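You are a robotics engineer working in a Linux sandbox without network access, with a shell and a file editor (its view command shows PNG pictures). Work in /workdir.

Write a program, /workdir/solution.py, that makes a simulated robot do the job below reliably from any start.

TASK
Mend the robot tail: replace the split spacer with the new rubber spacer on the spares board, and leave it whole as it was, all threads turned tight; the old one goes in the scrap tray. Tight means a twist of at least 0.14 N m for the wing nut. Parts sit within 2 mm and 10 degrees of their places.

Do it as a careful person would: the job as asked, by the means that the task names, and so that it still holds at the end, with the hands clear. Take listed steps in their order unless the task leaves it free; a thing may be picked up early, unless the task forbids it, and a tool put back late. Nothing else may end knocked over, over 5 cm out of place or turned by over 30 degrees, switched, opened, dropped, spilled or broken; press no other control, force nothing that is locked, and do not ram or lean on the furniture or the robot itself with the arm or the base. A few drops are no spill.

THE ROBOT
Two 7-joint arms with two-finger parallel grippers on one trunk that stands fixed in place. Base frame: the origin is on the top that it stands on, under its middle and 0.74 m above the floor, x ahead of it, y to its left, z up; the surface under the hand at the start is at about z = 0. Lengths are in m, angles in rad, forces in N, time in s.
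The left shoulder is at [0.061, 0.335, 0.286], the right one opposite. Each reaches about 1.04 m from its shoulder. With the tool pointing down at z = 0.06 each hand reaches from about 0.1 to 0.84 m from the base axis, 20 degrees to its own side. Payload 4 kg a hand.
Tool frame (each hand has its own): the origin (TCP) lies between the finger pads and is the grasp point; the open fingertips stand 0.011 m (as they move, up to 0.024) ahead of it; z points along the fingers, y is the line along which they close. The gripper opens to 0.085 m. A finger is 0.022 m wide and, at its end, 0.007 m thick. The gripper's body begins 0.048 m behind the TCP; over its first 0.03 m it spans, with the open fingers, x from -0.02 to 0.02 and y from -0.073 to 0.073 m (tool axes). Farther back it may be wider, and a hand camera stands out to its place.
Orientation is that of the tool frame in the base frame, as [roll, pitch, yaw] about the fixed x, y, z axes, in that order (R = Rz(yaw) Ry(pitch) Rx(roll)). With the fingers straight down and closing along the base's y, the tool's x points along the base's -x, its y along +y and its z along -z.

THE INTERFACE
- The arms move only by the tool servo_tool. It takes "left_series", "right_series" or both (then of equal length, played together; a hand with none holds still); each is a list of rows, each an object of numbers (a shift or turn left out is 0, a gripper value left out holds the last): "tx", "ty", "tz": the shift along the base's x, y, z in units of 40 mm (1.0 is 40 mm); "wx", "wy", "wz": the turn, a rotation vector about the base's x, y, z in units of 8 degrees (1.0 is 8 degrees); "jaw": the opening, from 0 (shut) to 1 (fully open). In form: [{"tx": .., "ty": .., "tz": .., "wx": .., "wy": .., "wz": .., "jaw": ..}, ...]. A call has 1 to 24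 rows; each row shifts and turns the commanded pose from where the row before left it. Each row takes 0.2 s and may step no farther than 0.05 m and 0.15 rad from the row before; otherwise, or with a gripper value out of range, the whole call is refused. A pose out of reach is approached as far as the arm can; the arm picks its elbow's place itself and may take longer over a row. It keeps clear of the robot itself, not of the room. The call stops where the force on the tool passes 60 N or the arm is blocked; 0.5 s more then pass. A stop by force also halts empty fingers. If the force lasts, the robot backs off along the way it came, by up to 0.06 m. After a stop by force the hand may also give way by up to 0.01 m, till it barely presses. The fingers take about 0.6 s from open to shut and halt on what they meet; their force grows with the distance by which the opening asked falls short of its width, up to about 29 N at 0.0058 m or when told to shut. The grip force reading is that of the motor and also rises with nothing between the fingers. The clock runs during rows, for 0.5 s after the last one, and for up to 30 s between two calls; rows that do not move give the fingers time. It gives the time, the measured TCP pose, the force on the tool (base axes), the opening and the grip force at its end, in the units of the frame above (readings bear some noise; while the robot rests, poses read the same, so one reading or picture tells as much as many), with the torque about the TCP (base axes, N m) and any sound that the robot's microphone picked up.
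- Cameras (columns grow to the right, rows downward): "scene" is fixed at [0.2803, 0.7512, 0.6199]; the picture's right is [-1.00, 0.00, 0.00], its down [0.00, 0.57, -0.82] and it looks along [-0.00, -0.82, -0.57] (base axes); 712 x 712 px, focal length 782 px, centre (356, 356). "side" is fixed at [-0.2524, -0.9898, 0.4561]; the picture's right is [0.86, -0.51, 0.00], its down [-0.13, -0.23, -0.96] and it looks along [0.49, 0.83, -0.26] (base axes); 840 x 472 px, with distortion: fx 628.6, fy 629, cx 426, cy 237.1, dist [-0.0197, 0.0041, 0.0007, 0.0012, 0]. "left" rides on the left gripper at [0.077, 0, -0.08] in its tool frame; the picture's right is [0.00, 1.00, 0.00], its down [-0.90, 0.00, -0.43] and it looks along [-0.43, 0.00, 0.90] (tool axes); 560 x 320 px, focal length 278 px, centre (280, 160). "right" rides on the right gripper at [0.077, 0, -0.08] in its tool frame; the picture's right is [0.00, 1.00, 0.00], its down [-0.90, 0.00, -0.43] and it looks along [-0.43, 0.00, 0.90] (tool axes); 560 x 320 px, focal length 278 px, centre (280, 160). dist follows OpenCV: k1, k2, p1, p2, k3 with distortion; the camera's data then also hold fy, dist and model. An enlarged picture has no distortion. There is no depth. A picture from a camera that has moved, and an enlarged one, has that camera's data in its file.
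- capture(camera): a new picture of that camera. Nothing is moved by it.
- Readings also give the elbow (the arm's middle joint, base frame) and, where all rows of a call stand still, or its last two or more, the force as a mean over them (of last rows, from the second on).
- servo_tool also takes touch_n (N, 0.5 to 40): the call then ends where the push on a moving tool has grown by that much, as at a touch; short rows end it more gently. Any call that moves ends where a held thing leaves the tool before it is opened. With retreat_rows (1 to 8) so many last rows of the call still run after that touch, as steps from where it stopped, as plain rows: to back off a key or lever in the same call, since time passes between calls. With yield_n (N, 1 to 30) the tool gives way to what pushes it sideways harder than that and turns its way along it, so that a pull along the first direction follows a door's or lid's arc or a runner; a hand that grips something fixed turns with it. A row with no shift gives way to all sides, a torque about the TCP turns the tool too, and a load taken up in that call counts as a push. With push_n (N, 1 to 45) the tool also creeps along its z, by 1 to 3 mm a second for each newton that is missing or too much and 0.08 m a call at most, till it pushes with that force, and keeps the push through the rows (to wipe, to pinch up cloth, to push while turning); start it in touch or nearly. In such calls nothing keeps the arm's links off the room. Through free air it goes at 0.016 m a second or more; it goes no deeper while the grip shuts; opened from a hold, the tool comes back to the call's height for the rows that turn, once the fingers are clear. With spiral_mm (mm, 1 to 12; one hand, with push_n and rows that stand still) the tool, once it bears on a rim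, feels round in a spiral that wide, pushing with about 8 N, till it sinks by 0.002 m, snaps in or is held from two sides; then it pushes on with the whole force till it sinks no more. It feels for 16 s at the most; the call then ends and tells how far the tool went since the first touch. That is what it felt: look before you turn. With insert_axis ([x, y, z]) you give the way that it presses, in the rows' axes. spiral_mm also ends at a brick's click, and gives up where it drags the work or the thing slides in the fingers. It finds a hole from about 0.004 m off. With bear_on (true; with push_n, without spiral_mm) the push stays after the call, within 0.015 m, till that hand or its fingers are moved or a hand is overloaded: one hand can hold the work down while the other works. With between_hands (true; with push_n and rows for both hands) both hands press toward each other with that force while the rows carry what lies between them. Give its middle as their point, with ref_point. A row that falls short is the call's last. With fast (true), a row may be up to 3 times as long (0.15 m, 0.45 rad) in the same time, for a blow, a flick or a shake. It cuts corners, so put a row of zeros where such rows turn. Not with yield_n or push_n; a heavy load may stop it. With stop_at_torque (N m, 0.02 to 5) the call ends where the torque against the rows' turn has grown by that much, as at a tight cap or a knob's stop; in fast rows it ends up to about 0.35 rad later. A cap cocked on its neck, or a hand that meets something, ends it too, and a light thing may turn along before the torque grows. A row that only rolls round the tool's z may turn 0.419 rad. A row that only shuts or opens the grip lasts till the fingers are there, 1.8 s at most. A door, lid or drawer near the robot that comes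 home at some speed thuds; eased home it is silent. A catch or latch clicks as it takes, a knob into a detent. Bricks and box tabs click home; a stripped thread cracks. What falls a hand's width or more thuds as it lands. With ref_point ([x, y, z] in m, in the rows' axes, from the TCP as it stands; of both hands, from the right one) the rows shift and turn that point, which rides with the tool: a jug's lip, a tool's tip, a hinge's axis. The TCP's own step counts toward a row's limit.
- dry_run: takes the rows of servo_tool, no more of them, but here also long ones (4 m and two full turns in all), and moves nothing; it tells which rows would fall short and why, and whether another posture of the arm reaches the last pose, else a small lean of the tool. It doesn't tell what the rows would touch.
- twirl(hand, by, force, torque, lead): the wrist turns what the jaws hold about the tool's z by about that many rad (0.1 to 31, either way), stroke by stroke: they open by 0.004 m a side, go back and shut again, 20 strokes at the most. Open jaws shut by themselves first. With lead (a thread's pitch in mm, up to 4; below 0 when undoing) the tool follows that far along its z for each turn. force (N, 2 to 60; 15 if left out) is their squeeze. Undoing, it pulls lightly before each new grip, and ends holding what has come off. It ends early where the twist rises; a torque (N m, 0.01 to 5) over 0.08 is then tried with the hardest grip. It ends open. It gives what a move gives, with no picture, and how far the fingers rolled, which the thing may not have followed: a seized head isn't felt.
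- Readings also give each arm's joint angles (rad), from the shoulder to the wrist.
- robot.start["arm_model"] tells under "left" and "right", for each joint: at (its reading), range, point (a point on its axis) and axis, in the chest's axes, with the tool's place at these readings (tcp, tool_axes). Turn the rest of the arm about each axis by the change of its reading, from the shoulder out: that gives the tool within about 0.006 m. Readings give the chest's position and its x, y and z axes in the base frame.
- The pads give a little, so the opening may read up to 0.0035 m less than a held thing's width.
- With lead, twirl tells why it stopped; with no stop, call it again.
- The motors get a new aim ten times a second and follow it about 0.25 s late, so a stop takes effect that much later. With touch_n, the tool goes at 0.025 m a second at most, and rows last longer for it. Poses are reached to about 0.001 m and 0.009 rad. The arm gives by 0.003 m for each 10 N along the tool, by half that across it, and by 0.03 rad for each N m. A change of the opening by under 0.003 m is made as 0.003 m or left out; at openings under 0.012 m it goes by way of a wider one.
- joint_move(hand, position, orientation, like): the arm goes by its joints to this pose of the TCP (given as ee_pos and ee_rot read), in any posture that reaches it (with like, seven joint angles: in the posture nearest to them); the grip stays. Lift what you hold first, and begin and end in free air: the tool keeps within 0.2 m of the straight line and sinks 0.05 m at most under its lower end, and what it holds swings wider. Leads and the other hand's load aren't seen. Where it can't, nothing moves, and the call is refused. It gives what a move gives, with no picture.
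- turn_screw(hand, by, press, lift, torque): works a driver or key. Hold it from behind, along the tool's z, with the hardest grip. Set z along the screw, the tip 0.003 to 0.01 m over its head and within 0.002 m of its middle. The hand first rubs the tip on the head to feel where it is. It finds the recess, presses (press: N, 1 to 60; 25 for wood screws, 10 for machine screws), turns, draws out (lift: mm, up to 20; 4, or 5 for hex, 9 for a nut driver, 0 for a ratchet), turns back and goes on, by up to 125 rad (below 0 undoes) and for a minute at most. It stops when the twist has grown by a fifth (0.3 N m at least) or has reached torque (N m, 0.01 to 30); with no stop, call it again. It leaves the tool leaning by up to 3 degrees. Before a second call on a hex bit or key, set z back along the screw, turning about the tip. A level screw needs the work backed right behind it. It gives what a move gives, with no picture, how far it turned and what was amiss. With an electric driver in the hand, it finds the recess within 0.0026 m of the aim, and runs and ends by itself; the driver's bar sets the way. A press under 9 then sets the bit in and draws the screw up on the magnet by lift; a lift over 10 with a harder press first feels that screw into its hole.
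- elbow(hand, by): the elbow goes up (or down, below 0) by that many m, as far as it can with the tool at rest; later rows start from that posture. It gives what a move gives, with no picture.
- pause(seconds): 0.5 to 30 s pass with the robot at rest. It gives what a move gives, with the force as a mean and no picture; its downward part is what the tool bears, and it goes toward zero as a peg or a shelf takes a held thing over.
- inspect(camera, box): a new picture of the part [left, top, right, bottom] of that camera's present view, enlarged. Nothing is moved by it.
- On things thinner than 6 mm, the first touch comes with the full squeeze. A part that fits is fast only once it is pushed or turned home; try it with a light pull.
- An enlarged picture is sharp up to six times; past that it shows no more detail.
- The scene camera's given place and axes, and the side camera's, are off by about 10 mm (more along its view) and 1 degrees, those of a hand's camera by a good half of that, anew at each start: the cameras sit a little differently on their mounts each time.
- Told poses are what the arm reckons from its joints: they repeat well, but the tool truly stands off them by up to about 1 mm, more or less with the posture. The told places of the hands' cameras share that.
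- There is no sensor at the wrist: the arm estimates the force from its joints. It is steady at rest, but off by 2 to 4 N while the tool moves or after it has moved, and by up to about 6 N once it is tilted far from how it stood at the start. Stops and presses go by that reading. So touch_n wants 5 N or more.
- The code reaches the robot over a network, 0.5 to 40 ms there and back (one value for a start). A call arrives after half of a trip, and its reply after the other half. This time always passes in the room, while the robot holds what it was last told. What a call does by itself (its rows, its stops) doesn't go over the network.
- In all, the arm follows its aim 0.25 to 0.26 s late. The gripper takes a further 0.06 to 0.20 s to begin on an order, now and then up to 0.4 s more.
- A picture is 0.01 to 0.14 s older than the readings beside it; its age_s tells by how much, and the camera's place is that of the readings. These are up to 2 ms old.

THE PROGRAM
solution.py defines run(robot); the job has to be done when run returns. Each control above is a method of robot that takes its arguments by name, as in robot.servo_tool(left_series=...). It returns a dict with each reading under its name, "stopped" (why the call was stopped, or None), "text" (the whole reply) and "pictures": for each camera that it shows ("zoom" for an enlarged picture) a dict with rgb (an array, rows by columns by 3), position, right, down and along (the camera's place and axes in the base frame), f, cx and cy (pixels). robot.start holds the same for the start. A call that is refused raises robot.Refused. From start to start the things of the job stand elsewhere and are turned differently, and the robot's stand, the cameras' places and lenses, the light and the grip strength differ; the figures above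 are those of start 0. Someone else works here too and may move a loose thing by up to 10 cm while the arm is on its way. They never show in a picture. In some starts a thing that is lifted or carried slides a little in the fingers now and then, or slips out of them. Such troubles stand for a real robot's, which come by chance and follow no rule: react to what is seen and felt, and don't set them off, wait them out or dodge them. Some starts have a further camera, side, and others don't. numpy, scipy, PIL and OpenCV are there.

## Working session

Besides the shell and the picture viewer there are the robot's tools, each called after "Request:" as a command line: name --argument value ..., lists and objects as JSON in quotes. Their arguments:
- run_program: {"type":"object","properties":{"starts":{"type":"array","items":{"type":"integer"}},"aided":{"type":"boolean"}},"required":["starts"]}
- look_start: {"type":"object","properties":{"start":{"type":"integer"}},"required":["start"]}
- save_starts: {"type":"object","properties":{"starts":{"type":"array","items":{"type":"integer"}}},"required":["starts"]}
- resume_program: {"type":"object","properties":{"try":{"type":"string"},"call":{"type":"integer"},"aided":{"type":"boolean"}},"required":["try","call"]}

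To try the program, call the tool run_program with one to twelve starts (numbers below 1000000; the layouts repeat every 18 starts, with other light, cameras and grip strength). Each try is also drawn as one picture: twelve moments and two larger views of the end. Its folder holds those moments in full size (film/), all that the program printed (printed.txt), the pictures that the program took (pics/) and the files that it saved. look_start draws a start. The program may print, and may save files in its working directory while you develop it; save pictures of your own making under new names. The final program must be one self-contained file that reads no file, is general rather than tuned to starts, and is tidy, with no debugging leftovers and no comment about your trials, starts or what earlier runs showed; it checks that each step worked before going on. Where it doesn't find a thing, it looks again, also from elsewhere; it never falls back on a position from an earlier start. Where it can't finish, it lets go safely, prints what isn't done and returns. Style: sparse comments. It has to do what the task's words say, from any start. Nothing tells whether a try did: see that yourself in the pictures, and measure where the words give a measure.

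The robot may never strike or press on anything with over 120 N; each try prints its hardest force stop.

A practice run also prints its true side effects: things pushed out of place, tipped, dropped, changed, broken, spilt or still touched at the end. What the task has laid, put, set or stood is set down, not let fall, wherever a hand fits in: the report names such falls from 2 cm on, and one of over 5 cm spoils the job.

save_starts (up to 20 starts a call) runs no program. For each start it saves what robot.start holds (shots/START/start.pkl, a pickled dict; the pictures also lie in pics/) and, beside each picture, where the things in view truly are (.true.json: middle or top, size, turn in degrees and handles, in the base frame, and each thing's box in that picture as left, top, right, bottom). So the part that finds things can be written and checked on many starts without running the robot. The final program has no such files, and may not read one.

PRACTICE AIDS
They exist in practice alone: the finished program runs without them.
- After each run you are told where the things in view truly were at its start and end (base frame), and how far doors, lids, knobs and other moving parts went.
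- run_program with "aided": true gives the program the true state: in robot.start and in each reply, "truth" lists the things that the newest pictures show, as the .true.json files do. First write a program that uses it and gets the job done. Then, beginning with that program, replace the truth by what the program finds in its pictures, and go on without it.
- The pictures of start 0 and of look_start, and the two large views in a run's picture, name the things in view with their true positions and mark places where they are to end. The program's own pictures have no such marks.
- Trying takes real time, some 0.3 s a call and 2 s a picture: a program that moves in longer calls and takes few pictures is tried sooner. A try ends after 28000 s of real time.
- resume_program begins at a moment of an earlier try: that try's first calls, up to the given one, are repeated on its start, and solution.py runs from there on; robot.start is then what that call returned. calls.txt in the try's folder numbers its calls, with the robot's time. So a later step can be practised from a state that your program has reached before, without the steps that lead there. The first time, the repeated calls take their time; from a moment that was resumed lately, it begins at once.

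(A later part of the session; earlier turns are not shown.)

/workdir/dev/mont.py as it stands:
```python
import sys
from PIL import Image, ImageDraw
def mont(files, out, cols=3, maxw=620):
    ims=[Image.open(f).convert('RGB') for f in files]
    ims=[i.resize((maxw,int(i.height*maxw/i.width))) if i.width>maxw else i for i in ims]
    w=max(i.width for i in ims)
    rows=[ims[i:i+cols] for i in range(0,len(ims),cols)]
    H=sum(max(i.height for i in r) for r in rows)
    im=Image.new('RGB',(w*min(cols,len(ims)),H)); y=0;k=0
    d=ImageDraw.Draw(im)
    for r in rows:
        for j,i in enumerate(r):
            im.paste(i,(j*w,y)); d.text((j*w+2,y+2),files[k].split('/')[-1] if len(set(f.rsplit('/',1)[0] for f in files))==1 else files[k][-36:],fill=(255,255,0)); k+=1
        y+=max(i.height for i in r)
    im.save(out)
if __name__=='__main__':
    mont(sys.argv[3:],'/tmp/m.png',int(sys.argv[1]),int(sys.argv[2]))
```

Request:
run_program --starts '[0,1,2,3,4,6,7,9,11,15]' --aided true

```text
start 0: the program ran to its end; ended at 538 s after 354 calls; force stops 0; side effects: tail spacer2 is still touched; picture: runs/019_start0/film.png
truly, at the start (base frame, m): tail stand middle [0.342, -0.006, 0.088], turned -72.0 degrees; tail segment middle [0.345, -0.012, 0.036], turned -72.0 degrees; rubber spacer middle [0.342, -0.006, 0.049], turned -72.0 degrees; tail segment middle [0.345, -0.012, 0.062], turned -72.0 degrees; rubber spacer middle [0.342, -0.006, 0.075], turned -72.0 degrees; tail segment middle [0.345, -0.012, 0.088], turned -72.0 degrees; rubber spacer middle [0.309, 0.318, 0.011], turned 131.0 degrees; tail segment middle [0.345, -0.012, 0.113], turned -72.0 degrees; rubber spacer middle [0.342, -0.006, 0.126], turned -72.0 degrees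; tail segment middle [0.345, -0.012, 0.139], turned -72.0 degrees; wing nut middle [0.342, -0.006, 0.157], turned -72.0 degrees; tail tip middle [0.342, -0.006, 0.184], turned -72.0 degrees; split spacer middle [0.342, -0.006, 0.101], turned -72.0 degrees; scrap tray top [0.34, -0.218, 0.004], turned -103.0 degrees; scrap tray middle [0.34, -0.218, 0.015], turned -103.0 degrees; tail leaflet middle [0.545, 0.079, 0.133], turned -86.0 degrees
truly, at the end (base frame, m): tail stand middle [0.342, -0.006, 0.088], turned -72.0 degrees; tail segment middle [0.345, -0.012, 0.036], turned -72.0 degrees; rubber spacer middle [0.343, -0.006, 0.049], turned -72.0 degrees; tail segment middle [0.345, -0.012, 0.062], turned -72.0 degrees; rubber spacer middle [0.343, -0.006, 0.075], turned -72.0 degrees; tail segment middle [0.345, -0.012, 0.088], turned -72.0 degrees; rubber spacer middle [0.35, -0.011, 0.278], turned 49.0 degrees; tail segment middle [0.295, 0.12, 0.008], turned -30.0 degrees; rubber spacer middle [0.364, 0.128, 0.005], turned -75.0 degrees; tail segment middle [0.234, 0.065, 0.008], turned -75.0 degrees; wing nut middle [0.264, -0.117, 0.008], turned 32.0 degrees; tail tip middle [0.216, -0.052, 0.017], turned -74.0 degrees; split spacer middle [0.341, -0.218, 0.009], turned -43.0 degrees; scrap tray top [0.34, -0.219, 0.004], turned -103.0 degrees; tail leaflet middle [0.545, 0.079, 0.133], turned -86.0 degrees; scrap tray middle [0.34, -0.219, 0.015], turned -103.0 degrees

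start 1: the program ran to its end; ended at 520 s after 348 calls; force stops 0; side effects: tail spacer2 is still touched; picture: runs/019_start1/film.png
truly, at the start (base frame, m): tail stand middle [0.211, -0.051, 0.088], turned -71.0 degrees; tail segment middle [0.213, -0.057, 0.036], turned -71.0 degrees; rubber spacer middle [0.211, -0.051, 0.049], turned -71.0 degrees; tail segment middle [0.213, -0.057, 0.062], turned -71.0 degrees; rubber spacer middle [0.211, -0.051, 0.075], turned -71.0 degrees; tail segment middle [0.213, -0.057, 0.088], turned -71.0 degrees; rubber spacer middle [0.213, 0.305, 0.013], turned -55.0 degrees; tail segment middle [0.213, -0.057, 0.113], turned -71.0 degrees; rubber spacer middle [0.211, -0.051, 0.126], turned -71.0 degrees; tail segment middle [0.213, -0.058, 0.139], turned -71.0 degrees; wing nut middle [0.211, -0.051, 0.157], turned -71.0 degrees; tail tip middle [0.211, -0.051, 0.184], turned -71.0 degrees; split spacer middle [0.211, -0.051, 0.101], turned -71.0 degrees; scrap tray top [0.234, -0.218, 0.004], turned -70.0 degrees; tail leaflet middle [0.451, 0.009, 0.133], turned -85.0 degrees; scrap tray middle [0.234, -0.218, 0.015], turned -70.0 degrees
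truly, at the end (base frame, m): tail stand middle [0.211, -0.051, 0.088], turned -71.0 degrees; tail segment middle [0.213, -0.057, 0.036], turned -71.0 degrees; rubber spacer middle [0.21, -0.051, 0.049], turned -71.0 degrees; tail segment middle [0.213, -0.057, 0.062], turned -71.0 degrees; rubber spacer middle [0.21, -0.051, 0.075], turned -71.0 degrees; tail segment middle [0.213, -0.057, 0.088], turned -71.0 degrees; rubber spacer middle [0.201, -0.023, 0.349], turned -117.0 degrees; tail segment middle [0.171, -0.264, 0.008], turned 0.0 degrees; rubber spacer middle [0.281, 0.124, 0.005], turned -75.0 degrees; tail segment middle [0.138, 0.057, 0.008], turned -105.0 degrees; wing nut middle [0.288, 0.06, 0.008], turned 31.0 degrees; tail tip middle [0.228, 0.084, 0.017], turned -60.0 degrees; split spacer middle [0.234, -0.218, 0.009], turned 20.0 degrees; scrap tray top [0.234, -0.219, 0.004], turned -70.0 degrees; tail leaflet middle [0.451, 0.009, 0.133], turned -85.0 degrees; scrap tray middle [0.234, -0.219, 0.015], turned -70.0 degrees

start 2: the program ran to its end; ended at 538 s after 353 calls; force stops 0; side effects: tail spacer2 is still touched; picture: runs/019_start2/film.png
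truly, at the start (base frame, m): tail stand middle [0.174, -0.026, 0.088], turned -115.0 degrees; tail segment middle [0.171, -0.032, 0.036], turned -115.0 degrees; rubber spacer middle [0.174, -0.026, 0.049], turned -115.0 degrees; tail segment middle [0.171, -0.032, 0.062], turned -115.0 degrees; rubber spacer middle [0.174, -0.026, 0.075], turned -115.0 degrees; tail segment middle [0.171, -0.032, 0.088], turned -115.0 degrees; rubber spacer middle [0.214, 0.223, 0.013], turned 104.0 degrees; tail segment middle [0.171, -0.032, 0.113], turned -115.0 degrees; rubber spacer middle [0.174, -0.026, 0.126], turned -115.0 degrees; tail segment middle [0.172, -0.032, 0.139], turned -115.0 degrees; wing nut middle [0.174, -0.026, 0.157], turned -115.0 degrees; tail tip middle [0.174, -0.026, 0.184], turned -115.0 degrees; split spacer middle [0.174, -0.026, 0.101], turned -115.0 degrees; scrap tray top [0.239, -0.222, 0.004], turned -104.0 degrees; tail leaflet middle [0.442, 0.02, 0.133], turned -96.0 degrees; scrap tray middle [0.239, -0.222, 0.015], turned -104.0 degrees
truly, at the end (base frame, m): tail stand middle [0.175, -0.024, 0.088], turned -112.0 degrees; tail segment middle [0.172, -0.03, 0.036], turned -112.0 degrees; rubber spacer middle [0.175, -0.024, 0.049], turned -112.0 degrees; tail segment middle [0.172, -0.03, 0.062], turned -112.0 degrees; rubber spacer middle [0.175, -0.024, 0.075], turned -112.0 degrees; tail segment middle [0.172, -0.03, 0.088], turned -112.0 degrees; rubber spacer middle [0.177, -0.028, 0.277], turned 65.0 degrees; tail segment middle [0.157, -0.23, 0.008], turned -45.0 degrees; rubber spacer middle [0.22, 0.104, 0.005], turned -119.0 degrees; tail segment middle [0.287, 0.129, 0.008], turned -105.0 degrees; wing nut middle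 [0.16, -0.16, 0.008], turned -13.0 degrees; tail tip middle [0.272, 0.067, 0.017], turned -119.0 degrees; split spacer middle [0.239, -0.222, 0.009], turned -57.0 degrees; scrap tray top [0.239, -0.222, 0.004], turned -104.0 degrees; tail leaflet middle [0.442, 0.02, 0.133], turned -96.0 degrees; scrap tray middle [0.239, -0.222, 0.015], turned -104.0 degrees

start 3: the program ran to its end; ended at 531 s after 358 calls; force stops 0; side effects: tail spacer2 is still touched; picture: runs/019_start3/film.png
truly, at the start (base frame, m): tail stand middle [0.213, -0.012, 0.088], turned -54.0 degrees; tail segment middle [0.217, -0.018, 0.036], turned -54.0 degrees; rubber spacer middle [0.213, -0.012, 0.049], turned -54.0 degrees; tail segment middle [0.217, -0.018, 0.062], turned -54.0 degrees; rubber spacer middle [0.213, -0.012, 0.075], turned -54.0 degrees; tail segment middle [0.217, -0.018, 0.088], turned -54.0 degrees; rubber spacer middle [0.254, 0.266, 0.01], turned -6.0 degrees; tail segment middle [0.217, -0.018, 0.113], turned -54.0 degrees; rubber spacer middle [0.213, -0.012, 0.126], turned -54.0 degrees; tail segment middle [0.217, -0.018, 0.139], turned -54.0 degrees; wing nut middle [0.213, -0.012, 0.157], turned -54.0 degrees; tail tip middle [0.213, -0.012, 0.184], turned -54.0 degrees; split spacer middle [0.213, -0.012, 0.101], turned -54.0 degrees; scrap tray top [0.253, -0.201, 0.004], turned -108.0 degrees; tail leaflet middle [0.501, 0.092, 0.133], turned -96.0 degrees; scrap tray middle [0.253, -0.201, 0.015], turned -108.0 degrees
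truly, at the end (base frame, m): tail stand middle [0.214, -0.012, 0.088], turned -50.0 degrees; tail segment middle [0.218, -0.017, 0.036], turned -50.0 degrees; rubber spacer middle [0.213, -0.012, 0.049], turned -50.0 degrees; tail segment middle [0.218, -0.017, 0.062], turned -50.0 degrees; rubber spacer middle [0.214, -0.012, 0.075], turned -50.0 degrees; tail segment middle [0.218, -0.017, 0.088], turned -50.0 degrees; rubber spacer middle [0.216, -0.015, 0.278], turned -54.0 degrees; tail segment middle [0.32, 0.166, 0.008], turned -55.0 degrees; rubber spacer middle [0.336, 0.048, 0.005], turned -56.0 degrees; tail segment middle [0.318, -0.109, 0.008], turned -45.0 degrees; wing nut middle [0.161, -0.136, 0.008], turned 47.0 degrees; tail tip middle [0.289, 0.099, 0.017], turned -59.0 degrees; split spacer middle [0.252, -0.201, 0.009], turned 0.0 degrees; scrap tray top [0.253, -0.202, 0.004], turned -108.0 degrees; scrap tray middle [0.253, -0.202, 0.015], turned -108.0 degrees; tail leaflet middle [0.501, 0.092, 0.133], turned -96.0 degrees

start 4: the program ran to its end; ended at 504 s after 343 calls; force stops 0; side effects: tail spacer2 is still touched; picture: runs/019_start4/film.png
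truly, at the start (base frame, m): tail stand middle [0.205, -0.075, 0.088], turned 180.0 degrees; tail segment middle [0.198, -0.075, 0.036], turned 180.0 degrees; rubber spacer middle [0.205, -0.075, 0.049], turned 180.0 degrees; tail segment middle [0.198, -0.075, 0.062], turned 180.0 degrees; rubber spacer middle [0.205, -0.075, 0.075], turned 180.0 degrees; tail segment middle [0.198, -0.075, 0.088], turned 180.0 degrees; rubber spacer middle [0.208, 0.138, 0.013], turned 30.0 degrees; tail segment middle [0.198, -0.075, 0.113], turned 180.0 degrees; rubber spacer middle [0.205, -0.075, 0.126], turned 180.0 degrees; tail segment middle [0.198, -0.075, 0.139], turned 180.0 degrees; wing nut middle [0.205, -0.075, 0.157], turned 180.0 degrees; tail tip middle [0.205, -0.075, 0.184], turned 180.0 degrees; split spacer middle [0.205, -0.075, 0.101], turned 180.0 degrees; scrap tray top [0.214, -0.354, 0.004], turned -114.0 degrees; tail leaflet middle [0.434, -0.121, 0.133], turned -93.0 degrees; scrap tray middle [0.214, -0.354, 0.015], turned -114.0 degrees
truly, at the end (base frame, m): tail stand middle [0.205, -0.075, 0.088], turned -180.0 degrees; tail segment middle [0.198, -0.075, 0.036], turned -180.0 degrees; rubber spacer middle [0.204, -0.075, 0.049], turned -180.0 degrees; tail segment middle [0.198, -0.075, 0.062], turned -180.0 degrees; rubber spacer middle [0.204, -0.075, 0.075], turned -180.0 degrees; tail segment middle [0.198, -0.075, 0.088], turned -180.0 degrees; rubber spacer middle [0.187, -0.047, 0.35], turned 30.0 degrees; tail segment middle [0.194, 0.06, 0.008], turned 180.0 degrees; rubber spacer middle [0.14, 0.044, 0.005], turned 150.0 degrees; tail segment middle [0.241, -0.204, 0.008], turned 180.0 degrees; wing nut middle [0.261, 0.048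, 0.008], turned -89.0 degrees; tail tip middle [0.164, -0.205, 0.017], turned 180.0 degrees; split spacer middle [0.214, -0.355, 0.009], turned -159.0 degrees; scrap tray top [0.214, -0.354, 0.004], turned -114.0 degrees; tail leaflet middle [0.434, -0.121, 0.133], turned -93.0 degrees; spares board middle [0.255, 0.163, 0.004], turned -84.0 degrees

start 6: the program ran to its end; ended at 704 s after 478 calls; force stops 0; side effects: none; picture: runs/019_start6/film.png
truly, at the start (base frame, m): tail stand middle [0.283, -0.132, 0.088], turned -84.0 degrees; tail segment middle [0.284, -0.138, 0.036], turned -84.0 degrees; rubber spacer middle [0.283, -0.132, 0.049], turned -84.0 degrees; tail segment middle [0.284, -0.138, 0.062], turned -84.0 degrees; rubber spacer middle [0.283, -0.132, 0.075], turned -84.0 degrees; tail segment middle [0.284, -0.138, 0.088], turned -84.0 degrees; rubber spacer middle [0.324, 0.198, 0.013], turned 162.0 degrees; tail segment middle [0.284, -0.138, 0.113], turned -84.0 degrees; rubber spacer middle [0.283, -0.132, 0.126], turned -84.0 degrees; tail segment middle [0.284, -0.138, 0.139], turned -84.0 degrees; wing nut middle [0.283, -0.132, 0.157], turned -84.0 degrees; tail tip middle [0.283, -0.132, 0.184], turned -84.0 degrees; split spacer middle [0.283, -0.132, 0.101], turned -84.0 degrees; scrap tray top [0.294, -0.354, 0.004], turned -107.0 degrees; tail leaflet middle [0.481, -0.105, 0.133], turned -86.0 degrees; scrap tray middle [0.294, -0.354, 0.015], turned -107.0 degrees
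truly, at the end (base frame, m): tail stand middle [0.283, -0.131, 0.088], turned -84.0 degrees; tail segment middle [0.284, -0.138, 0.036], turned -84.0 degrees; rubber spacer middle [0.284, -0.131, 0.049], turned -84.0 degrees; tail segment middle [0.284, -0.138, 0.062], turned -84.0 degrees; rubber spacer middle [0.284, -0.131, 0.075], turned -84.0 degrees; tail segment middle [0.284, -0.138, 0.088], turned -84.0 degrees; rubber spacer middle [0.283, -0.132, 0.101], turned 165.0 degrees; tail segment middle [0.284, -0.138, 0.114], turned -84.0 degrees; rubber spacer middle [0.304, -0.047, 0.005], turned -62.0 degrees; tail segment middle [0.149, -0.163, 0.008], turned -88.0 degrees; wing nut middle [0.184, -0.224, 0.008], turned 17.0 degrees; tail tip middle [0.161, -0.077, 0.017], turned -90.0 degrees; split spacer middle [0.295, -0.355, 0.009], turned -61.0 degrees; scrap tray top [0.295, -0.355, 0.004], turned -107.0 degrees; tail leaflet middle [0.481, -0.105, 0.133], turned -86.0 degrees; spares board middle [0.284, 0.151, 0.004], turned -83.0 degrees

start 7: the program ran to its end; ended at 512 s after 333 calls; force stops 0; side effects: tail spacer2 is still touched; picture: runs/019_start7/film.png
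truly, at the start (base frame, m): tail stand middle [0.422, 0.074, 0.088], turned -119.0 degrees; tail segment middle [0.419, 0.069, 0.036], turned -119.0 degrees; rubber spacer middle [0.422, 0.074, 0.049], turned -119.0 degrees; tail segment middle [0.419, 0.069, 0.062], turned -119.0 degrees; rubber spacer middle [0.422, 0.074, 0.075], turned -119.0 degrees; tail segment middle [0.419, 0.069, 0.088], turned -119.0 degrees; rubber spacer middle [0.364, 0.232, 0.012], turned 27.0 degrees; tail segment middle [0.419, 0.069, 0.113], turned -119.0 degrees; rubber spacer middle [0.422, 0.074, 0.126], turned -119.0 degrees; tail segment middle [0.419, 0.069, 0.139], turned -119.0 degrees; wing nut middle [0.422, 0.074, 0.157], turned -119.0 degrees; tail tip middle [0.422, 0.074, 0.184], turned -119.0 degrees; split spacer middle [0.422, 0.074, 0.101], turned -119.0 degrees; scrap tray top [0.374, -0.276, 0.004], turned -112.0 degrees; tail leaflet middle [0.627, -0.04, 0.133], turned -90.0 degrees; spares board middle [0.418, 0.234, 0.004], turned -78.0 degrees
truly, at the end (base frame, m): tail stand middle [0.423, 0.077, 0.088], turned -115.0 degrees; tail segment middle [0.42, 0.071, 0.036], turned -115.0 degrees; rubber spacer middle [0.423, 0.077, 0.049], turned -115.0 degrees; tail segment middle [0.42, 0.071, 0.062], turned -115.0 degrees; rubber spacer middle [0.423, 0.077, 0.075], turned -115.0 degrees; tail segment middle [0.42, 0.071, 0.088], turned -115.0 degrees; rubber spacer middle [0.392, 0.092, 0.338], turned -6.0 degrees; tail segment middle [0.334, -0.068, 0.008], turned -105.0 degrees; rubber spacer middle [0.312, 0.156, 0.005], turned -75.0 degrees; tail segment middle [0.286, 0.081, 0.008], turned -105.0 degrees; wing nut middle [0.305, 0.012,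 0.008], turned -14.0 degrees; tail tip middle [0.416, -0.06, 0.017], turned -120.0 degrees; split spacer middle [0.374, -0.276, 0.009], turned -93.0 degrees; scrap tray top [0.374, -0.276, 0.004], turned -112.0 degrees; tail leaflet middle [0.627, -0.04, 0.133], turned -90.0 degrees; spares board middle [0.418, 0.233, 0.004], turned -78.0 degrees

start 9: the program ran to its end; ended at 551 s after 361 calls; force stops 0; side effects: tail spacer2 is still touched; picture: runs/019_start9/film.png
truly, at the start (base frame, m): tail stand middle [0.402, -0.01, 0.088], turned -106.0 degrees; tail segment middle [0.4, -0.017, 0.036], turned -106.0 degrees; rubber spacer middle [0.402, -0.01, 0.049], turned -106.0 degrees; tail segment middle [0.4, -0.017, 0.062], turned -106.0 degrees; rubber spacer middle [0.402, -0.01, 0.075], turned -106.0 degrees; tail segment middle [0.4, -0.017, 0.088], turned -106.0 degrees; rubber spacer middle [0.357, 0.238, 0.013], turned -18.0 degrees; tail segment middle [0.4, -0.017, 0.113], turned -106.0 degrees; rubber spacer middle [0.402, -0.01, 0.126], turned -106.0 degrees; tail segment middle [0.401, -0.017, 0.139], turned -106.0 degrees; wing nut middle [0.402, -0.01, 0.157], turned -106.0 degrees; tail tip middle [0.402, -0.01, 0.184], turned -106.0 degrees; split spacer middle [0.402, -0.01, 0.101], turned -106.0 degrees; scrap tray top [0.343, -0.249, 0.004], turned -94.0 degrees; tail leaflet middle [0.584, 0.033, 0.133], turned -89.0 degrees; scrap tray middle [0.343, -0.249, 0.015], turned -94.0 degrees
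truly, at the end (base frame, m): tail stand middle [0.402, -0.01, 0.088], turned -106.0 degrees; tail segment middle [0.4, -0.016, 0.036], turned -106.0 degrees; rubber spacer middle [0.402, -0.01, 0.049], turned -106.0 degrees; tail segment middle [0.4, -0.016, 0.062], turned -106.0 degrees; rubber spacer middle [0.402, -0.01, 0.075], turned -106.0 degrees; tail segment middle [0.4, -0.016, 0.088], turned -106.0 degrees; rubber spacer middle [0.407, -0.015, 0.275], turned -28.0 degrees; tail segment middle [0.41, -0.155, 0.008], turned -105.0 degrees; rubber spacer middle [0.293, 0.067, 0.005], turned -123.0 degrees; tail segment middle [0.266, -0.032, 0.008], turned -105.0 degrees; wing nut middle [0.336, -0.129, 0.008], turned 2.0 degrees; tail tip middle [0.385, 0.123, 0.017], turned -105.0 degrees; split spacer middle [0.344, -0.25, 0.009], turned -64.0 degrees; scrap tray top [0.343, -0.249, 0.004], turned -94.0 degrees; tail leaflet middle [0.584, 0.033, 0.133], turned -89.0 degrees; scrap tray middle [0.343, -0.249, 0.015], turned -94.0 degrees

start 11: the program ran to its end; ended at 615 s after 409 calls; force stops 0; side effects: tail spacer2 is still touched; picture: runs/019_start11/film.png
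truly, at the start (base frame, m): tail stand middle [0.292, 0.117, 0.088], turned -93.0 degrees; tail segment middle [0.291, 0.111, 0.036], turned -93.0 degrees; rubber spacer middle [0.292, 0.117, 0.049], turned -93.0 degrees; tail segment middle [0.291, 0.111, 0.062], turned -93.0 degrees; rubber spacer middle [0.292, 0.117, 0.075], turned -93.0 degrees; tail segment middle [0.291, 0.111, 0.088], turned -93.0 degrees; rubber spacer middle [0.349, 0.316, 0.011], turned 60.0 degrees; tail segment middle [0.291, 0.111, 0.113], turned -93.0 degrees; rubber spacer middle [0.292, 0.117, 0.126], turned -93.0 degrees; tail segment middle [0.291, 0.111, 0.139], turned -93.0 degrees; wing nut middle [0.292, 0.117, 0.157], turned -93.0 degrees; tail tip middle [0.292, 0.117, 0.184], turned -93.0 degrees; split spacer middle [0.292, 0.117, 0.101], turned -93.0 degrees; scrap tray top [0.319, -0.117, 0.004], turned -125.0 degrees; tail leaflet middle [0.515, 0.029, 0.133], turned -86.0 degrees; scrap tray middle [0.319, -0.117, 0.015], turned -125.0 degrees
truly, at the end (base frame, m): tail stand middle [0.292, 0.117, 0.088], turned -93.0 degrees; tail segment middle [0.291, 0.111, 0.036], turned -93.0 degrees; rubber spacer middle [0.292, 0.118, 0.049], turned -93.0 degrees; tail segment middle [0.291, 0.111, 0.062], turned -93.0 degrees; rubber spacer middle [0.292, 0.118, 0.075], turned -93.0 degrees; tail segment middle [0.291, 0.111, 0.088], turned -93.0 degrees; rubber spacer middle [0.297, 0.115, 0.277], turned 64.0 degrees; tail segment middle [0.225, -0.09, 0.008], turned -90.0 degrees; rubber spacer middle [0.174, -0.029, 0.005], turned -90.0 degrees; tail segment middle [0.352, -0.01, 0.008], turned -90.0 degrees; wing nut middle [0.252, -0.012, 0.008], turned 16.0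 degrees; tail tip middle [0.176, 0.049, 0.017], turned -70.0 degrees; split spacer middle [0.321, -0.118, 0.009], turned -95.0 degrees; scrap tray top [0.319, -0.117, 0.004], turned -125.0 degrees; tail leaflet middle [0.515, 0.029, 0.133], turned -86.0 degrees; spares board middle [0.291, 0.273, 0.004], turned -104.0 degrees

start 15: the program ran to its end; ended at 653 s after 438 calls; force stops 0; side effects: none; picture: runs/019_start15/film.png
truly, at the start (base frame, m): tail stand middle [0.417, -0.102, 0.088], turned -148.0 degrees; tail segment middle [0.412, -0.106, 0.036], turned -148.0 degrees; tail segment middle [0.412, -0.106, 0.062], turned -148.0 degrees; rubber spacer middle [0.417, -0.102, 0.075], turned -148.0 degrees; tail segment middle [0.412, -0.106, 0.088], turned -148.0 degrees; rubber spacer middle [0.414, 0.175, 0.01], turned 161.0 degrees; tail segment middle [0.412, -0.106, 0.113], turned -148.0 degrees; rubber spacer middle [0.417, -0.102, 0.126], turned -148.0 degrees; tail segment middle [0.412, -0.106, 0.139], turned -148.0 degrees; wing nut middle [0.417, -0.102, 0.157], turned -148.0 degrees; tail tip middle [0.417, -0.102, 0.184], turned -148.0 degrees; split spacer middle [0.417, -0.102, 0.101], turned -148.0 degrees; scrap tray top [0.422, -0.298, 0.004], turned -122.0 degrees; tail leaflet middle [0.611, 0.001, 0.133], turned -90.0 degrees; spares board middle [0.377, 0.235, 0.004], turned -94.0 degrees; scrap tray middle [0.422, -0.298, 0.015], turned -122.0 degrees
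truly, at the end (base frame, m): tail stand middle [0.418, -0.102, 0.088], turned -148.0 degrees; tail segment middle [0.412, -0.105, 0.036], turned -148.0 degrees; tail segment middle [0.412, -0.106, 0.062], turned -148.0 degrees; rubber spacer middle [0.417, -0.102, 0.075], turned -148.0 degrees; tail segment middle [0.412, -0.106, 0.088], turned -148.0 degrees; rubber spacer middle [0.418, -0.103, 0.101], turned -138.0 degrees; tail segment middle [0.412, -0.106, 0.114], turned -148.0 degrees; rubber spacer middle [0.321, -0.009, 0.005], turned 165.0 degrees; tail segment middle [0.395, 0.03, 0.008], turned -165.0 degrees; wing nut middle [0.284, -0.081, 0.008], turned -29.0 degrees; tail tip middle [0.305, -0.177, 0.017], turned -150.0 degrees; split spacer middle [0.422, -0.299, 0.009], turned -107.0 degrees; scrap tray top [0.422, -0.298, 0.004], turned -122.0 degrees; tail leaflet middle [0.611, 0.001, 0.133], turned -90.0 degrees; spares board middle [0.377, 0.235, 0.004], turned -94.0 degrees; scrap tray middle [0.422, -0.298, 0.015], turned -122.0 degrees
```

```bash
cd /workdir; for s in 0 1 2 3 4 7 9 11; do echo "--- $s"; grep -e MISHAP -e STOP runs/019_start$s/out.txt | awk '$1<400' | cut -c1-150;  sed -n '/bring new spacer/,$p' runs/019_start$s/out.txt | cut -c1-190 | head -14; done
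```

```text
--- 0
  413 === bring new spacer put_on
  422 fit new spacer True 0.8598 0.9834 [0.3112,0.3182,0.0072] [-26.3433,2.3217] 149.9 err [-0.1,0.4,0.6] yaw 131.0 tilt 27
  431 gripped new spacer 0.0308 10.6 [-0.0008,0.0003,-0.0001] [1.1,1.0,1.8]
  442 fit new spacer True 0.5333 0.9482 [0.3498,0.0301,0.215] [0.5261,-0.4681] 18.15 err [-0.2,0.1,-0.0] yaw 0.0 tilt 0
  442 hold new spacer [-0.001,0.0,0.0009] [0.1624,0.1553,0.0007]
  442 stand 0 [0.0,0.0] -83.41
  456 MISHAP Mishap('the tail has been moved')
  462 fit new spacer True 0.5392 0.9572 [0.3499,0.0288,0.215] [0.1164,-0.152] 18.37 err [-0.1,0.8,-0.0] yaw 0.0 tilt 0
  462 hold new spacer [-0.0,-0.0002,0.0] [0.0584,0.0385,0.0001]
  462 stand 0 [0.0,0.0] -83.35
  476 MISHAP Mishap('the tail has been moved')
  483 fit new spacer True 0.5273 0.9587 [0.3493,0.0295,0.2145] [-0.2167,-0.2644] 18.16 err [0.3,1.4,-0.5] yaw 0.0 tilt 0
  483 hold new spacer [0.0001,0.0001,-0.0001] [-0.0321,0.0479,0.0]
  483 stand 0 [0.0,0.0] -83.4
--- 1
  428 === bring new spacer put_on
  437 fit new spacer True 0.843 0.9441 [0.2135,0.3053,0.008] [-0.1792,0.1489] 0.0002 err [0.5,0.3,0.0] yaw -55.0 tilt 0
  445 gripped new spacer 0.0313 11.3 [-0.0005,0.0,-0.0001] [0.2,0.0,0.4]
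  453 fit new spacer True 0.4591 0.9758 [0.1978,-0.0151,0.2139] [0.1838,-0.5063] -70.62 err [-1.2,2.9,-1.1] yaw -126.0 tilt 0
  453 hold new spacer [-0.0009,0.0003,0.0006] [-0.0216,-0.0656,0.0004]
  453 stand 0 [0.0,0.0] -82.52
  453    >> ['left hand out of reach, approached as far as the arm can: row 4 (row 4: joint 6 at its end (1 is at the shoulder); short by 0.007 m and 0.0 rad)']
  456 MISHAP Mishap('the hand fell short of its goal')
  457    dry left hand would fall short: row 3, 4 (row 3: joint 6 at its end (1 is at the shoulder); short by 0.022 m and 0.0 rad; another posture of the arm reach
  464 fit new spacer True 0.6093 0.5765 [0.1734,-0.0638,0.2136] [0.8915,0.2213] 19.33 err [-4.5,-1.8,-1.4] yaw -36.0 tilt 0
  464 hold new spacer [-0.0027,-0.0001,0.0034] [0.0282,1.0806,0.0]
  464 stand 0 [0.0,0.0] -82.52
  480 MISHAP Mishap('the tail has been moved')
  485 fit new spacer True 0.5497 0.9836 [0.1999,-0.0187,0.215] [-0.1324,0.2091] -71.05 err [-1.2,4.4,-2.0] yaw -126.0 tilt 1
--- 2
  434 === bring new spacer put_on
  442 fit new spacer True 0.8653 0.962 [0.2143,0.223,0.0086] [-0.021,-0.0023] -0.0001 err [0.3,0.0,0.6] yaw 104.0 tilt 0
  450 gripped new spacer 0.0312 13.2 [0.0,-0.0001,-0.0003] [1.9,-0.6,1.3]
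  457 fit new spacer True 0.471 0.9673 [0.1629,0.0124,0.2135] [-0.2688,-0.1547] -25.46 err [-1.2,3.4,-0.5] yaw 79.0 tilt 1
  457 hold new spacer [-0.004,-0.0001,0.0021] [0.1289,0.1575,0.0016]
  457 stand 0 [0.0,0.0] -126.8
  457    >> ['left hand out of reach, approached as far as the arm can: row 5 (row 5: joint 6 at its end (1 is at the shoulder); short by 0.005 m and 0.0 rad)']
  459 MISHAP Mishap('the hand fell short of its goal')
  460    dry left hand would fall short: row 3, 4 (row 3: joint 6 at its end (1 is at the shoulder); short by 0.016 m and 0.0 rad; another posture of the arm reach
  467 fit new spacer False 0.4442 0.9673 [0.2065,-0.0119,0.2139] [-0.2674,-0.1069] -115.3 err [2.4,1.1,-0.1] yaw -11.0 tilt 0
  467 fit new spacer True 0.5251 0.9889 [0.2097,-0.011,0.2125] [-1.036,-0.3471] -115.3 err [5.6,2.0,-1.5] yaw -11.0 tilt 0
  467 hold new spacer [-0.0005,-0.0,0.0031] [0.6748,0.6214,-0.0]
  467 stand 0 [0.0,0.0] -126.8
  479 MISHAP Mishap('the tail has been moved')
--- 3
  416 === bring new spacer put_on
  424 fit new spacer True 0.8784 0.9731 [0.2557,0.2663,0.0053] [-17.2054,-9.5456] -150 err [0.2,-0.5,-0.0] yaw -6.0 tilt 20
  433 gripped new spacer 0.0308 10.1 [-0.0002,0.0001,-0.0003] [0.4,0.2,2.2]
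  441 fit new spacer True 0.5726 0.9792 [0.2191,0.0266,0.2132] [-1.3016,-0.612] 126.1 err [-0.1,3.5,-1.8] yaw -88.0 tilt 1
  441 hold new spacer [-0.0022,0.0002,0.0012] [0.0082,-0.0444,-0.0025]
  441 stand 0 [0.0,0.0] -65.68
  454 MISHAP Mishap('the tail has been moved')
  460 fit new spacer True 0.55 0.9787 [0.2172,0.0244,0.2143] [-1.4479,-0.7057] 129.5 err [0.1,3.3,-1.7] yaw -84.0 tilt 1
  460 hold new spacer [0.0015,0.0002,-0.0008] [-0.2803,0.0817,-0.0062]
  460 stand 0 [0.0,0.0] -62.14
  472 MISHAP Mishap('the tail has been moved')
  478 fit new spacer True 0.5613 0.9828 [0.2165,0.0248,0.2129] [-1.2534,-0.6217] 129.4 err [0.4,3.7,-1.2] yaw -84.0 tilt 1
  478 hold new spacer [-0.0014,-0.0002,0.0008] [-0.0296,0.0157,-0.0018]
  478 stand 0 [0.0,0.0] -62.2
--- 4
  422 === bring new spacer put_on
  432 fit new spacer True 0.8388 0.9597 [0.2081,0.1375,0.008] [0.2363,0.0354] -0.0016 err [0.1,-0.5,0.0] yaw 30.0 tilt 0
  441 gripped new spacer 0.032 8.8 [-0.0005,0.0004,0.001] [-1.8,-0.4,-1.3]
  448 fit new spacer True 0.527 0.985 [0.1845,-0.0411,0.2146] [4.2912,-0.3697] 0.0024 err [-1.1,2.8,-1.4] yaw 31.0 tilt 3
  448 hold new spacer [-0.0034,0.0003,0.0023] [0.3749,4.0881,-0.0]
  448 stand 0 [0.0,0.0] 168.6
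  448    >> ['left hand out of reach, approached as far as the arm can: row 4 (row 4: joint 6 at its end (1 is at the shoulder); short by 0.015 m and 0.0 rad)']
  450 MISHAP Mishap('the hand fell short of its goal')
  451    dry left hand would fall short: row 3, 4 (row 3: joint 6 at its end (1 is at the shoulder); short by 0.022 m and 0.035 rad; another posture of the arm rea
  457 fit new spacer True 0.5375 0.9855 [0.2345,-0.0588,0.2142] [-1.2975,2.9231] -89.87 err [2.4,1.5,-0.8] yaw -60.0 tilt 3
  457 hold new spacer [0.0005,-0.0003,0.0005] [1.1464,-2.9773,-0.0]
  457 stand 0 [-0.0037,-0.0024] -168.5
  469 MISHAP Mishap('the tail has been moved')
  474 fit new spacer True 0.5364 0.9824 [0.1861,-0.0455,0.215] [0.0287,-0.0198] 0.284 err [-0.9,2.5,-1.0] yaw 30.0 tilt 1
--- 7
  431 === bring new spacer put_on
  439 fit new spacer True 0.8525 0.9738 [0.3654,0.2321,0.0078] [-28.0267,-5.9464] 179.7 err [-1.0,-0.4,0.1] yaw 27.0 tilt 30
  446 gripped new spacer 0.0315 7.1 [0.0,0.0001,-0.0003] [0.5,0.5,1.8]
  452 fit new spacer True 0.6643 0.967 [0.389,0.095,0.2134] [1.8252,-0.5224] 151.3 err [-2.8,2.0,-0.7] yaw -5.0 tilt 1
  452 hold new spacer [-0.0008,-0.0002,0.0005] [-0.151,0.0293,-0.0035]
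  452 stand 0 [0.0,0.0] -130
  452    >> ['left hand out of reach, approached as far as the arm can: row 4 (row 4: joint 6 at its end (1 is at the shoulder); short by 0.024 m and 0.0 rad)']
  454 MISHAP Mishap('the hand fell short of its goal')
  456    dry left hand would fall short: row 3, 4 (row 3: joint 6 at its end (1 is at the shoulder); short by 0.023 m and 0.0 rad; another posture of the arm reach
  462 fit new spacer True 0.5755 0.979 [0.4395,0.1099,0.2138] [-0.4559,-2.0139] 61.41 err [0.4,2.7,-1.2] yaw -95.0 tilt 1
  462 hold new spacer [0.0005,0.0002,-0.0002] [0.0853,-0.5125,-0.0081]
  462 stand 0 [0.0,0.0] -130
  475 MISHAP Mishap('the tail has been moved')
  481 fit new spacer True 0.6787 0.9725 [0.3889,0.0928,0.2135] [1.3556,-0.1769] 155 err [-3.0,1.8,-1.5] yaw -2.0 tilt 1
--- 9
  424 === bring new spacer put_on
  433 fit new spacer True 0.8281 0.9603 [0.3566,0.2383,0.008] [0.0183,0.1284] -0.0001 err [-0.4,0.3,0.0] yaw -18.0 tilt 0
  441 gripped new spacer 0.0307 9.2 [-0.0001,0.0005,-0.0005] [1.7,-1.6,3.2]
  448 fit new spacer True 0.4553 0.9578 [0.3774,0.0154,0.2129] [-1.7689,1.9881] -15.85 err [-0.8,1.5,-0.1] yaw -31.0 tilt 3
  448 hold new spacer [0.0002,0.0002,0.0029] [-1.2507,-2.1123,-0.0]
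  448 stand 0 [0.0,0.0] -117.6
  448    >> ['left hand out of reach, approached as far as the arm can: row 3 (row 3: joint 6 at its end (1 is at the shoulder); short by 0.019 m and 0.0 rad)']
  451 MISHAP Mishap('the hand fell short of its goal')
  452    dry left hand would fall short: row 3, 4, 5 (row 3: joint 6 at its end (1 is at the shoulder); short by 0.026 m and 0.035 rad; another posture of the arm 
  458 fit new spacer True 0.6522 0.9557 [0.3756,-0.0364,0.214] [0.2976,0.4879] 73.94 err [-3.4,-3.4,-1.0] yaw 59.0 tilt 0
  458 hold new spacer [-0.0002,-0.0003,0.0002] [-0.0004,-0.0238,0.0011]
  458 stand 0 [0.0,0.0] -117.6
  476 MISHAP Mishap('the tail has been moved')
  477    dry left hand would fall short: row 4, 5 (row 4: joint 6 at its end (1 is at the shoulder); short by 0.003 m and 0.087 rad; another posture of the arm rea
--- 11
   81 MISHAP Mishap('the tip was not seen in the fingers')
  381    STOP stopped in row 4 (left hand): the held thing left the tool; the commanded pose is now the measured one
  382 MISHAP Mishap('stopped in row 4 (left hand): the held thing left the tool; the commanded pose is now the measured one')
  470 === bring new spacer put_on
  479 fit new spacer True 0.8152 0.9831 [0.3487,0.3142,0.0063] [9.3538,20.631] 60.02 err [0.6,-0.0,-0.1] yaw 60.0 tilt 23
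  488 gripped new spacer 0.0315 8 [0.0001,0.0001,-0.0007] [0.4,-1.0,1.5]
  488    STOP stopped in row 6 (left hand): the held thing left the tool; the commanded pose is now the measured one
  489 MISHAP Mishap('stopped in row 6 (left hand): the held thing left the tool; the commanded pose is now the measured one')
  504 candidates [[0.3481,0.3157,0.01]]
  507 fit new spacer True 0.8075 0.9537 [0.3482,0.313,0.0067] [11.6855,20.5028] 89.65 err [1.2,-0.2,0.2] yaw 55.0 tilt 24
  512 fit new spacer True 0.8171 0.9825 [0.3481,0.313,0.0065] [11.7559,20.3695] 89.62 err [1.1,-0.2,0.1] yaw 55.0 tilt 24
  519 gripped new spacer 0.0312 7.6 [0.0001,0.0005,-0.0003] [2.0,-0.2,0.2]
  519    STOP stopped in row 6 (left hand): the held thing left the tool; the commanded pose is now the measured one
  520 MISHAP Mishap('stopped in row 6 (left hand): the held thing left the tool; the commanded pose is now the measured one')
  535 candidates [[0.3419,0.3184,0.01]]
  538 fit new spacer True 0.8076 0.9671 [0.3422,0.3149,0.0072] [6.008,24.5158] 90.05 err [0.7,0.1,0.7] yaw 50.0 tilt 26
  543 fit new spacer True 0.8116 0.9823 [0.3423,0.3151,0.007] [5.9637,24.5209] 90.05 err [0.9,0.2,0.5] yaw 50.0 tilt 26
```

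```bash
cd /workdir; for s in 6 15; do echo "--- $s"; sed -n '/bring new spacer/,$p' runs/019_start$s/out.txt | cut -c1-170 | head -42; done
```

```text
--- 6
  431 === bring new spacer put_on
  441 fit new spacer True 0.8848 0.9506 [0.3242,0.1977,0.0077] [0.1429,0.1624] -0.0004 err [0.2,-0.3,-0.3] yaw 162.0 tilt 0
  450 gripped new spacer 0.0316 10.9 [-0.0006,0.0005,0.0005] [-2.3,2.6,2.4]
  458 fit new spacer True 0.5364 0.9823 [0.2685,-0.0938,0.213] [3.4687,-0.2413] -84 err [-2.2,4.2,-2.1] yaw 78.0 tilt 3
  458 hold new spacer [-0.0034,0.0004,0.0037] [-3.4943,0.467,-0.0]
  458 stand 0 [0.0,0.0] -95.99
  458    >> ['left hand out of reach, approached as far as the arm can: row 2 (row 2: joint 6 at its end (1 is at the shoulder); short by 0.007 m and 0.017 rad)']
  460 MISHAP Mishap('the hand fell short of its goal')
  462    dry left hand would fall short: row 3, 4 (row 3: joint 6 at its end (1 is at the shoulder); short by 0.024 m and 0.035 rad; another posture of the arm rea
  467 fit new spacer True 0.6979 0.9425 [0.2498,-0.1434,0.2145] [0.1221,0.1651] 5.316 err [-5.2,-2.4,-2.5] yaw 167.0 tilt 1
  467 hold new spacer [-0.0001,0.0,0.0001] [0.02,0.014,0.0]
  467 stand 0.7051 [-0.0005,-0.0018] -84.53
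  467 rod 0.7672 [0.0004,0.0008]
  476 slid new spacer 0.0672 [-4.7,0.2,0.9]
  482 slid new spacer 0.0408 [-4.5,1.8,2.8]
  485 slid new spacer 0.0401 [-4.6,2.8,4.7]
  487 slid new spacer 0.0396 [-4.2,3.1,2.7]
  493 fit new spacer False 0.2675 0.9308 [0.2542,-0.1443,0.2158] [-1.1427,0.8727] 5.635 err [0.1,-1.2,-3.2] yaw 165.0 tilt 14
  493 fit new spacer True 0.8316 0.9471 [0.253,-0.1442,0.2187] [13.5731,3.6523] 6.125 err [0.2,-0.8,-0.4] yaw 165.0 tilt 14
  493 hold new spacer [0.0003,-0.0002,-0.0044] [-2.0136,14.2497,0.7954]
  493 stand 0.7093 [-0.0004,-0.0007] -84.44
  493 rod 0.7782 [0.0003,0.0007]
  503 slid new spacer 0.0064 [-0.5,0.1,2.3]
  506 slid new spacer 0.0063 [1.0,0.5,2.8]
  508 slid new spacer 0.0063 [0.5,0.5,2.2]
  510 slid new spacer 0.0063 [0.9,0.2,1.6]
  513 fit new spacer True 0.767 0.8076 [0.2828,-0.1322,0.0953] [0.3072,0.129] 5.56 err [-0.2,-1.2,-0.7] yaw 165.0 tilt 0
  513 === bring second segment put_on
  521 fit second segment True 0.7432 0 [0.2124,-0.0172,0.0] [0.1191,0.3042] -104.9 err [-0.3,-0.5,0.1] yaw -105.0 tilt 0
  529 gripped second segment 0.0381 39.3 [0.0001,0.0005,0.0002] [0.0,1.2,2.0]
  534 fit second segment True 0.5925 0.0137 [0.2799,-0.0968,0.2147] [-0.2187,-0.172] -84.22 err [0.5,-0.3,-0.3] yaw -84.0 tilt 0
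  534 hold second segment [0.0002,0.0002,0.0001] [-0.0278,-0.0971,-0.1115]
  534 stand 0.8878 [0.0006,0.0007] -84.42
  534 rod 0.653 [-0.0001,-0.0002]
  543 slid second segment 0.001 [0.7,0.5,2.4]
  546 fit second segment True 0.6368 0 [0.2828,-0.1317,0.1052] [0.0257,-0.0101] -83.55 err [-0.4,-0.1,-0.8] yaw -84.0 tilt 0
  546 === bring top spacer put_on
  551 fit top spacer True 0.7621 0.919 [0.2921,0.0042,-0.0001] [0.1796,-0.3026] -59.83 err [0.1,-0.8,-0.1] yaw -60.0 tilt 0
  561 gripped top spacer 0.0279 38.2 [0.0002,-0.0008,0.0002] [-0.6,-0.3,1.3]
  561 MISHAP Mishap('the fingers missed the top spacer')
  577 candidates [[0.2921,0.0047,0.01]]
  580 fit top spacer True 0.7704 0.908 [0.2925,0.0048,-0.0001] [0.1554,-0.195] 0.0003 err [-0.5,-0.2,-0.1] yaw -60.0 tilt 0
--- 15
  430 === bring new spacer put_on
  440 fit new spacer True 0.7775 0.8747 [0.4133,0.1774,0.0063] [-1.4246,-22.3005] -119.6 err [-0.8,0.4,0.9] yaw 161.0 tilt 23
  447 gripped new spacer 0.0316 8 [-0.0,-0.0003,0.0003] [0.2,-0.1,0.4]
  454 fit new spacer True 0.5285 0.8608 [0.3863,-0.0843,0.2134] [-0.0218,-2.9159] -58.21 err [-0.7,0.5,-1.6] yaw -139.0 tilt 2
  454 hold new spacer [-0.0003,-0.0003,-0.0001] [0.0074,0.127,0.0279]
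  454 stand 0.7977 [-0.0001,-0.0] -148.1
  454 rod 0.7499 [0.0003,-0.0001]
  463 slid new spacer -0.0005 [-2.5,1.7,5.4]
  467 fit new spacer True 0.735 0.7457 [0.4168,-0.102,0.0955] [0.708,-0.2916] -58.11 err [-1.1,1.0,-0.5] yaw -139.0 tilt 0
  467 === bring second segment put_on
  473 fit second segment True 0.7643 0 [0.3324,0.0674,-0.0001] [0.2024,0.1557] -165.1 err [-0.9,-0.2,-0.0] yaw -165.0 tilt 0
  482 gripped second segment 0.0379 38.8 [-0.0003,0.0003,0.0001] [0.1,-1.7,-0.9]
  488 fit second segment True 0.739 0 [0.3869,-0.1211,0.2149] [0.5437,0.1876] -148.2 err [-0.6,-0.5,-0.1] yaw -148.0 tilt 0
  488 hold second segment [-0.0003,-0.0001,-0.0] [-0.0271,-0.2077,0.0648]
  488 stand 0.9 [0.0001,0.0002] -148.1
  488 rod 0.7488 [0.0003,-0.0003]
  496 slid second segment 0.0008 [-1.4,0.2,2.2]
  499 fit second segment True 0.6903 0 [0.4173,-0.1019,0.1051] [0.2263,-0.1963] -146.8 err [-0.1,0.5,-0.9] yaw -148.0 tilt 0
  499 === bring top spacer put_on
  507 fit top spacer True 0.6909 0.9245 [0.3202,-0.0087,0.0004] [0.2053,-0.1522] 164.8 err [0.3,0.3,0.4] yaw 165.0 tilt 0
  515 gripped top spacer 0.0281 37.8 [-0.0003,-0.0,-0.0001] [0.4,1.0,-1.1]
  515 MISHAP Mishap('the fingers missed the top spacer')
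  530 candidates [[0.3191,-0.009,0.01]]
  533 fit top spacer False 0.4029 0.8852 [0.3202,-0.0091,0.0032] [-0.9608,-10.5131] -0.0889 err [0.1,-1.0,3.1] yaw 165.0 tilt 0
  537 candidates [[0.3202,-0.0092,0.01]]
  540 candidates [[0.3191,-0.0103,0.01]]
  544 candidates [[0.3212,-0.0086,0.01]]
  549 candidates []
  554 candidates []
  557 candidates [[0.318,-0.0106,0.01]]
  557 MISHAP Mishap('the top spacer is not to be found')
  561 candidates [[0.3192,-0.0094,0.01]]
  564 fit top spacer True 0.7102 0.9043 [0.3199,-0.0088,0.0004] [0.3058,-0.4634] 0.0012 err [-0.0,0.2,0.4] yaw 165.0 tilt 0
  569 fit top spacer True 0.6906 0.9233 [0.3201,-0.0088,0.0003] [0.2135,-0.2019] 0.0016 err [0.1,0.1,0.3] yaw 165.0 tilt 0
  578 gripped top spacer 0.0276 38.8 [-0.0005,-0.0003,-0.0007] [-1.2,-1.2,1.3]
  578 MISHAP Mishap('the fingers missed the top spacer')
  594 candidates [[0.3189,-0.0091,0.01]]
  597 fit top spacer True 0.6778 0.9106 [0.3202,-0.0087,0.0001] [0.1415,-0.3873] 0.0005 err [0.2,0.3,0.1] yaw 165.0 tilt 0
  601 fit top spacer True 0.6947 0.9238 [0.3204,-0.0087,0.0003] [0.1438,-0.2354] 0.0008 err [0.4,0.3,0.3] yaw 165.0 tilt 0
  609 gripped top spacer 0.0276 38.8 [0.0004,-0.0002,0.0001] [0.0,-0.6,0.3]
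  609 MISHAP Mishap('the fingers missed the top spacer')
  624 candidates [[0.3184,-0.0083,0.01]]
```

```bash
cd /workdir; f() { ls runs/019_start$1/sk_*_t$2*.jpg; }; python3 dev/mont.py 3 560 $(f 0 44[12] | head -2) $(f 1 45[23] | head -1) $(f 2 45[67]| head -1) $(f 6 46[67] | head -3) $(f 15 45[34] | head -2)
```

```text
(no output)
```

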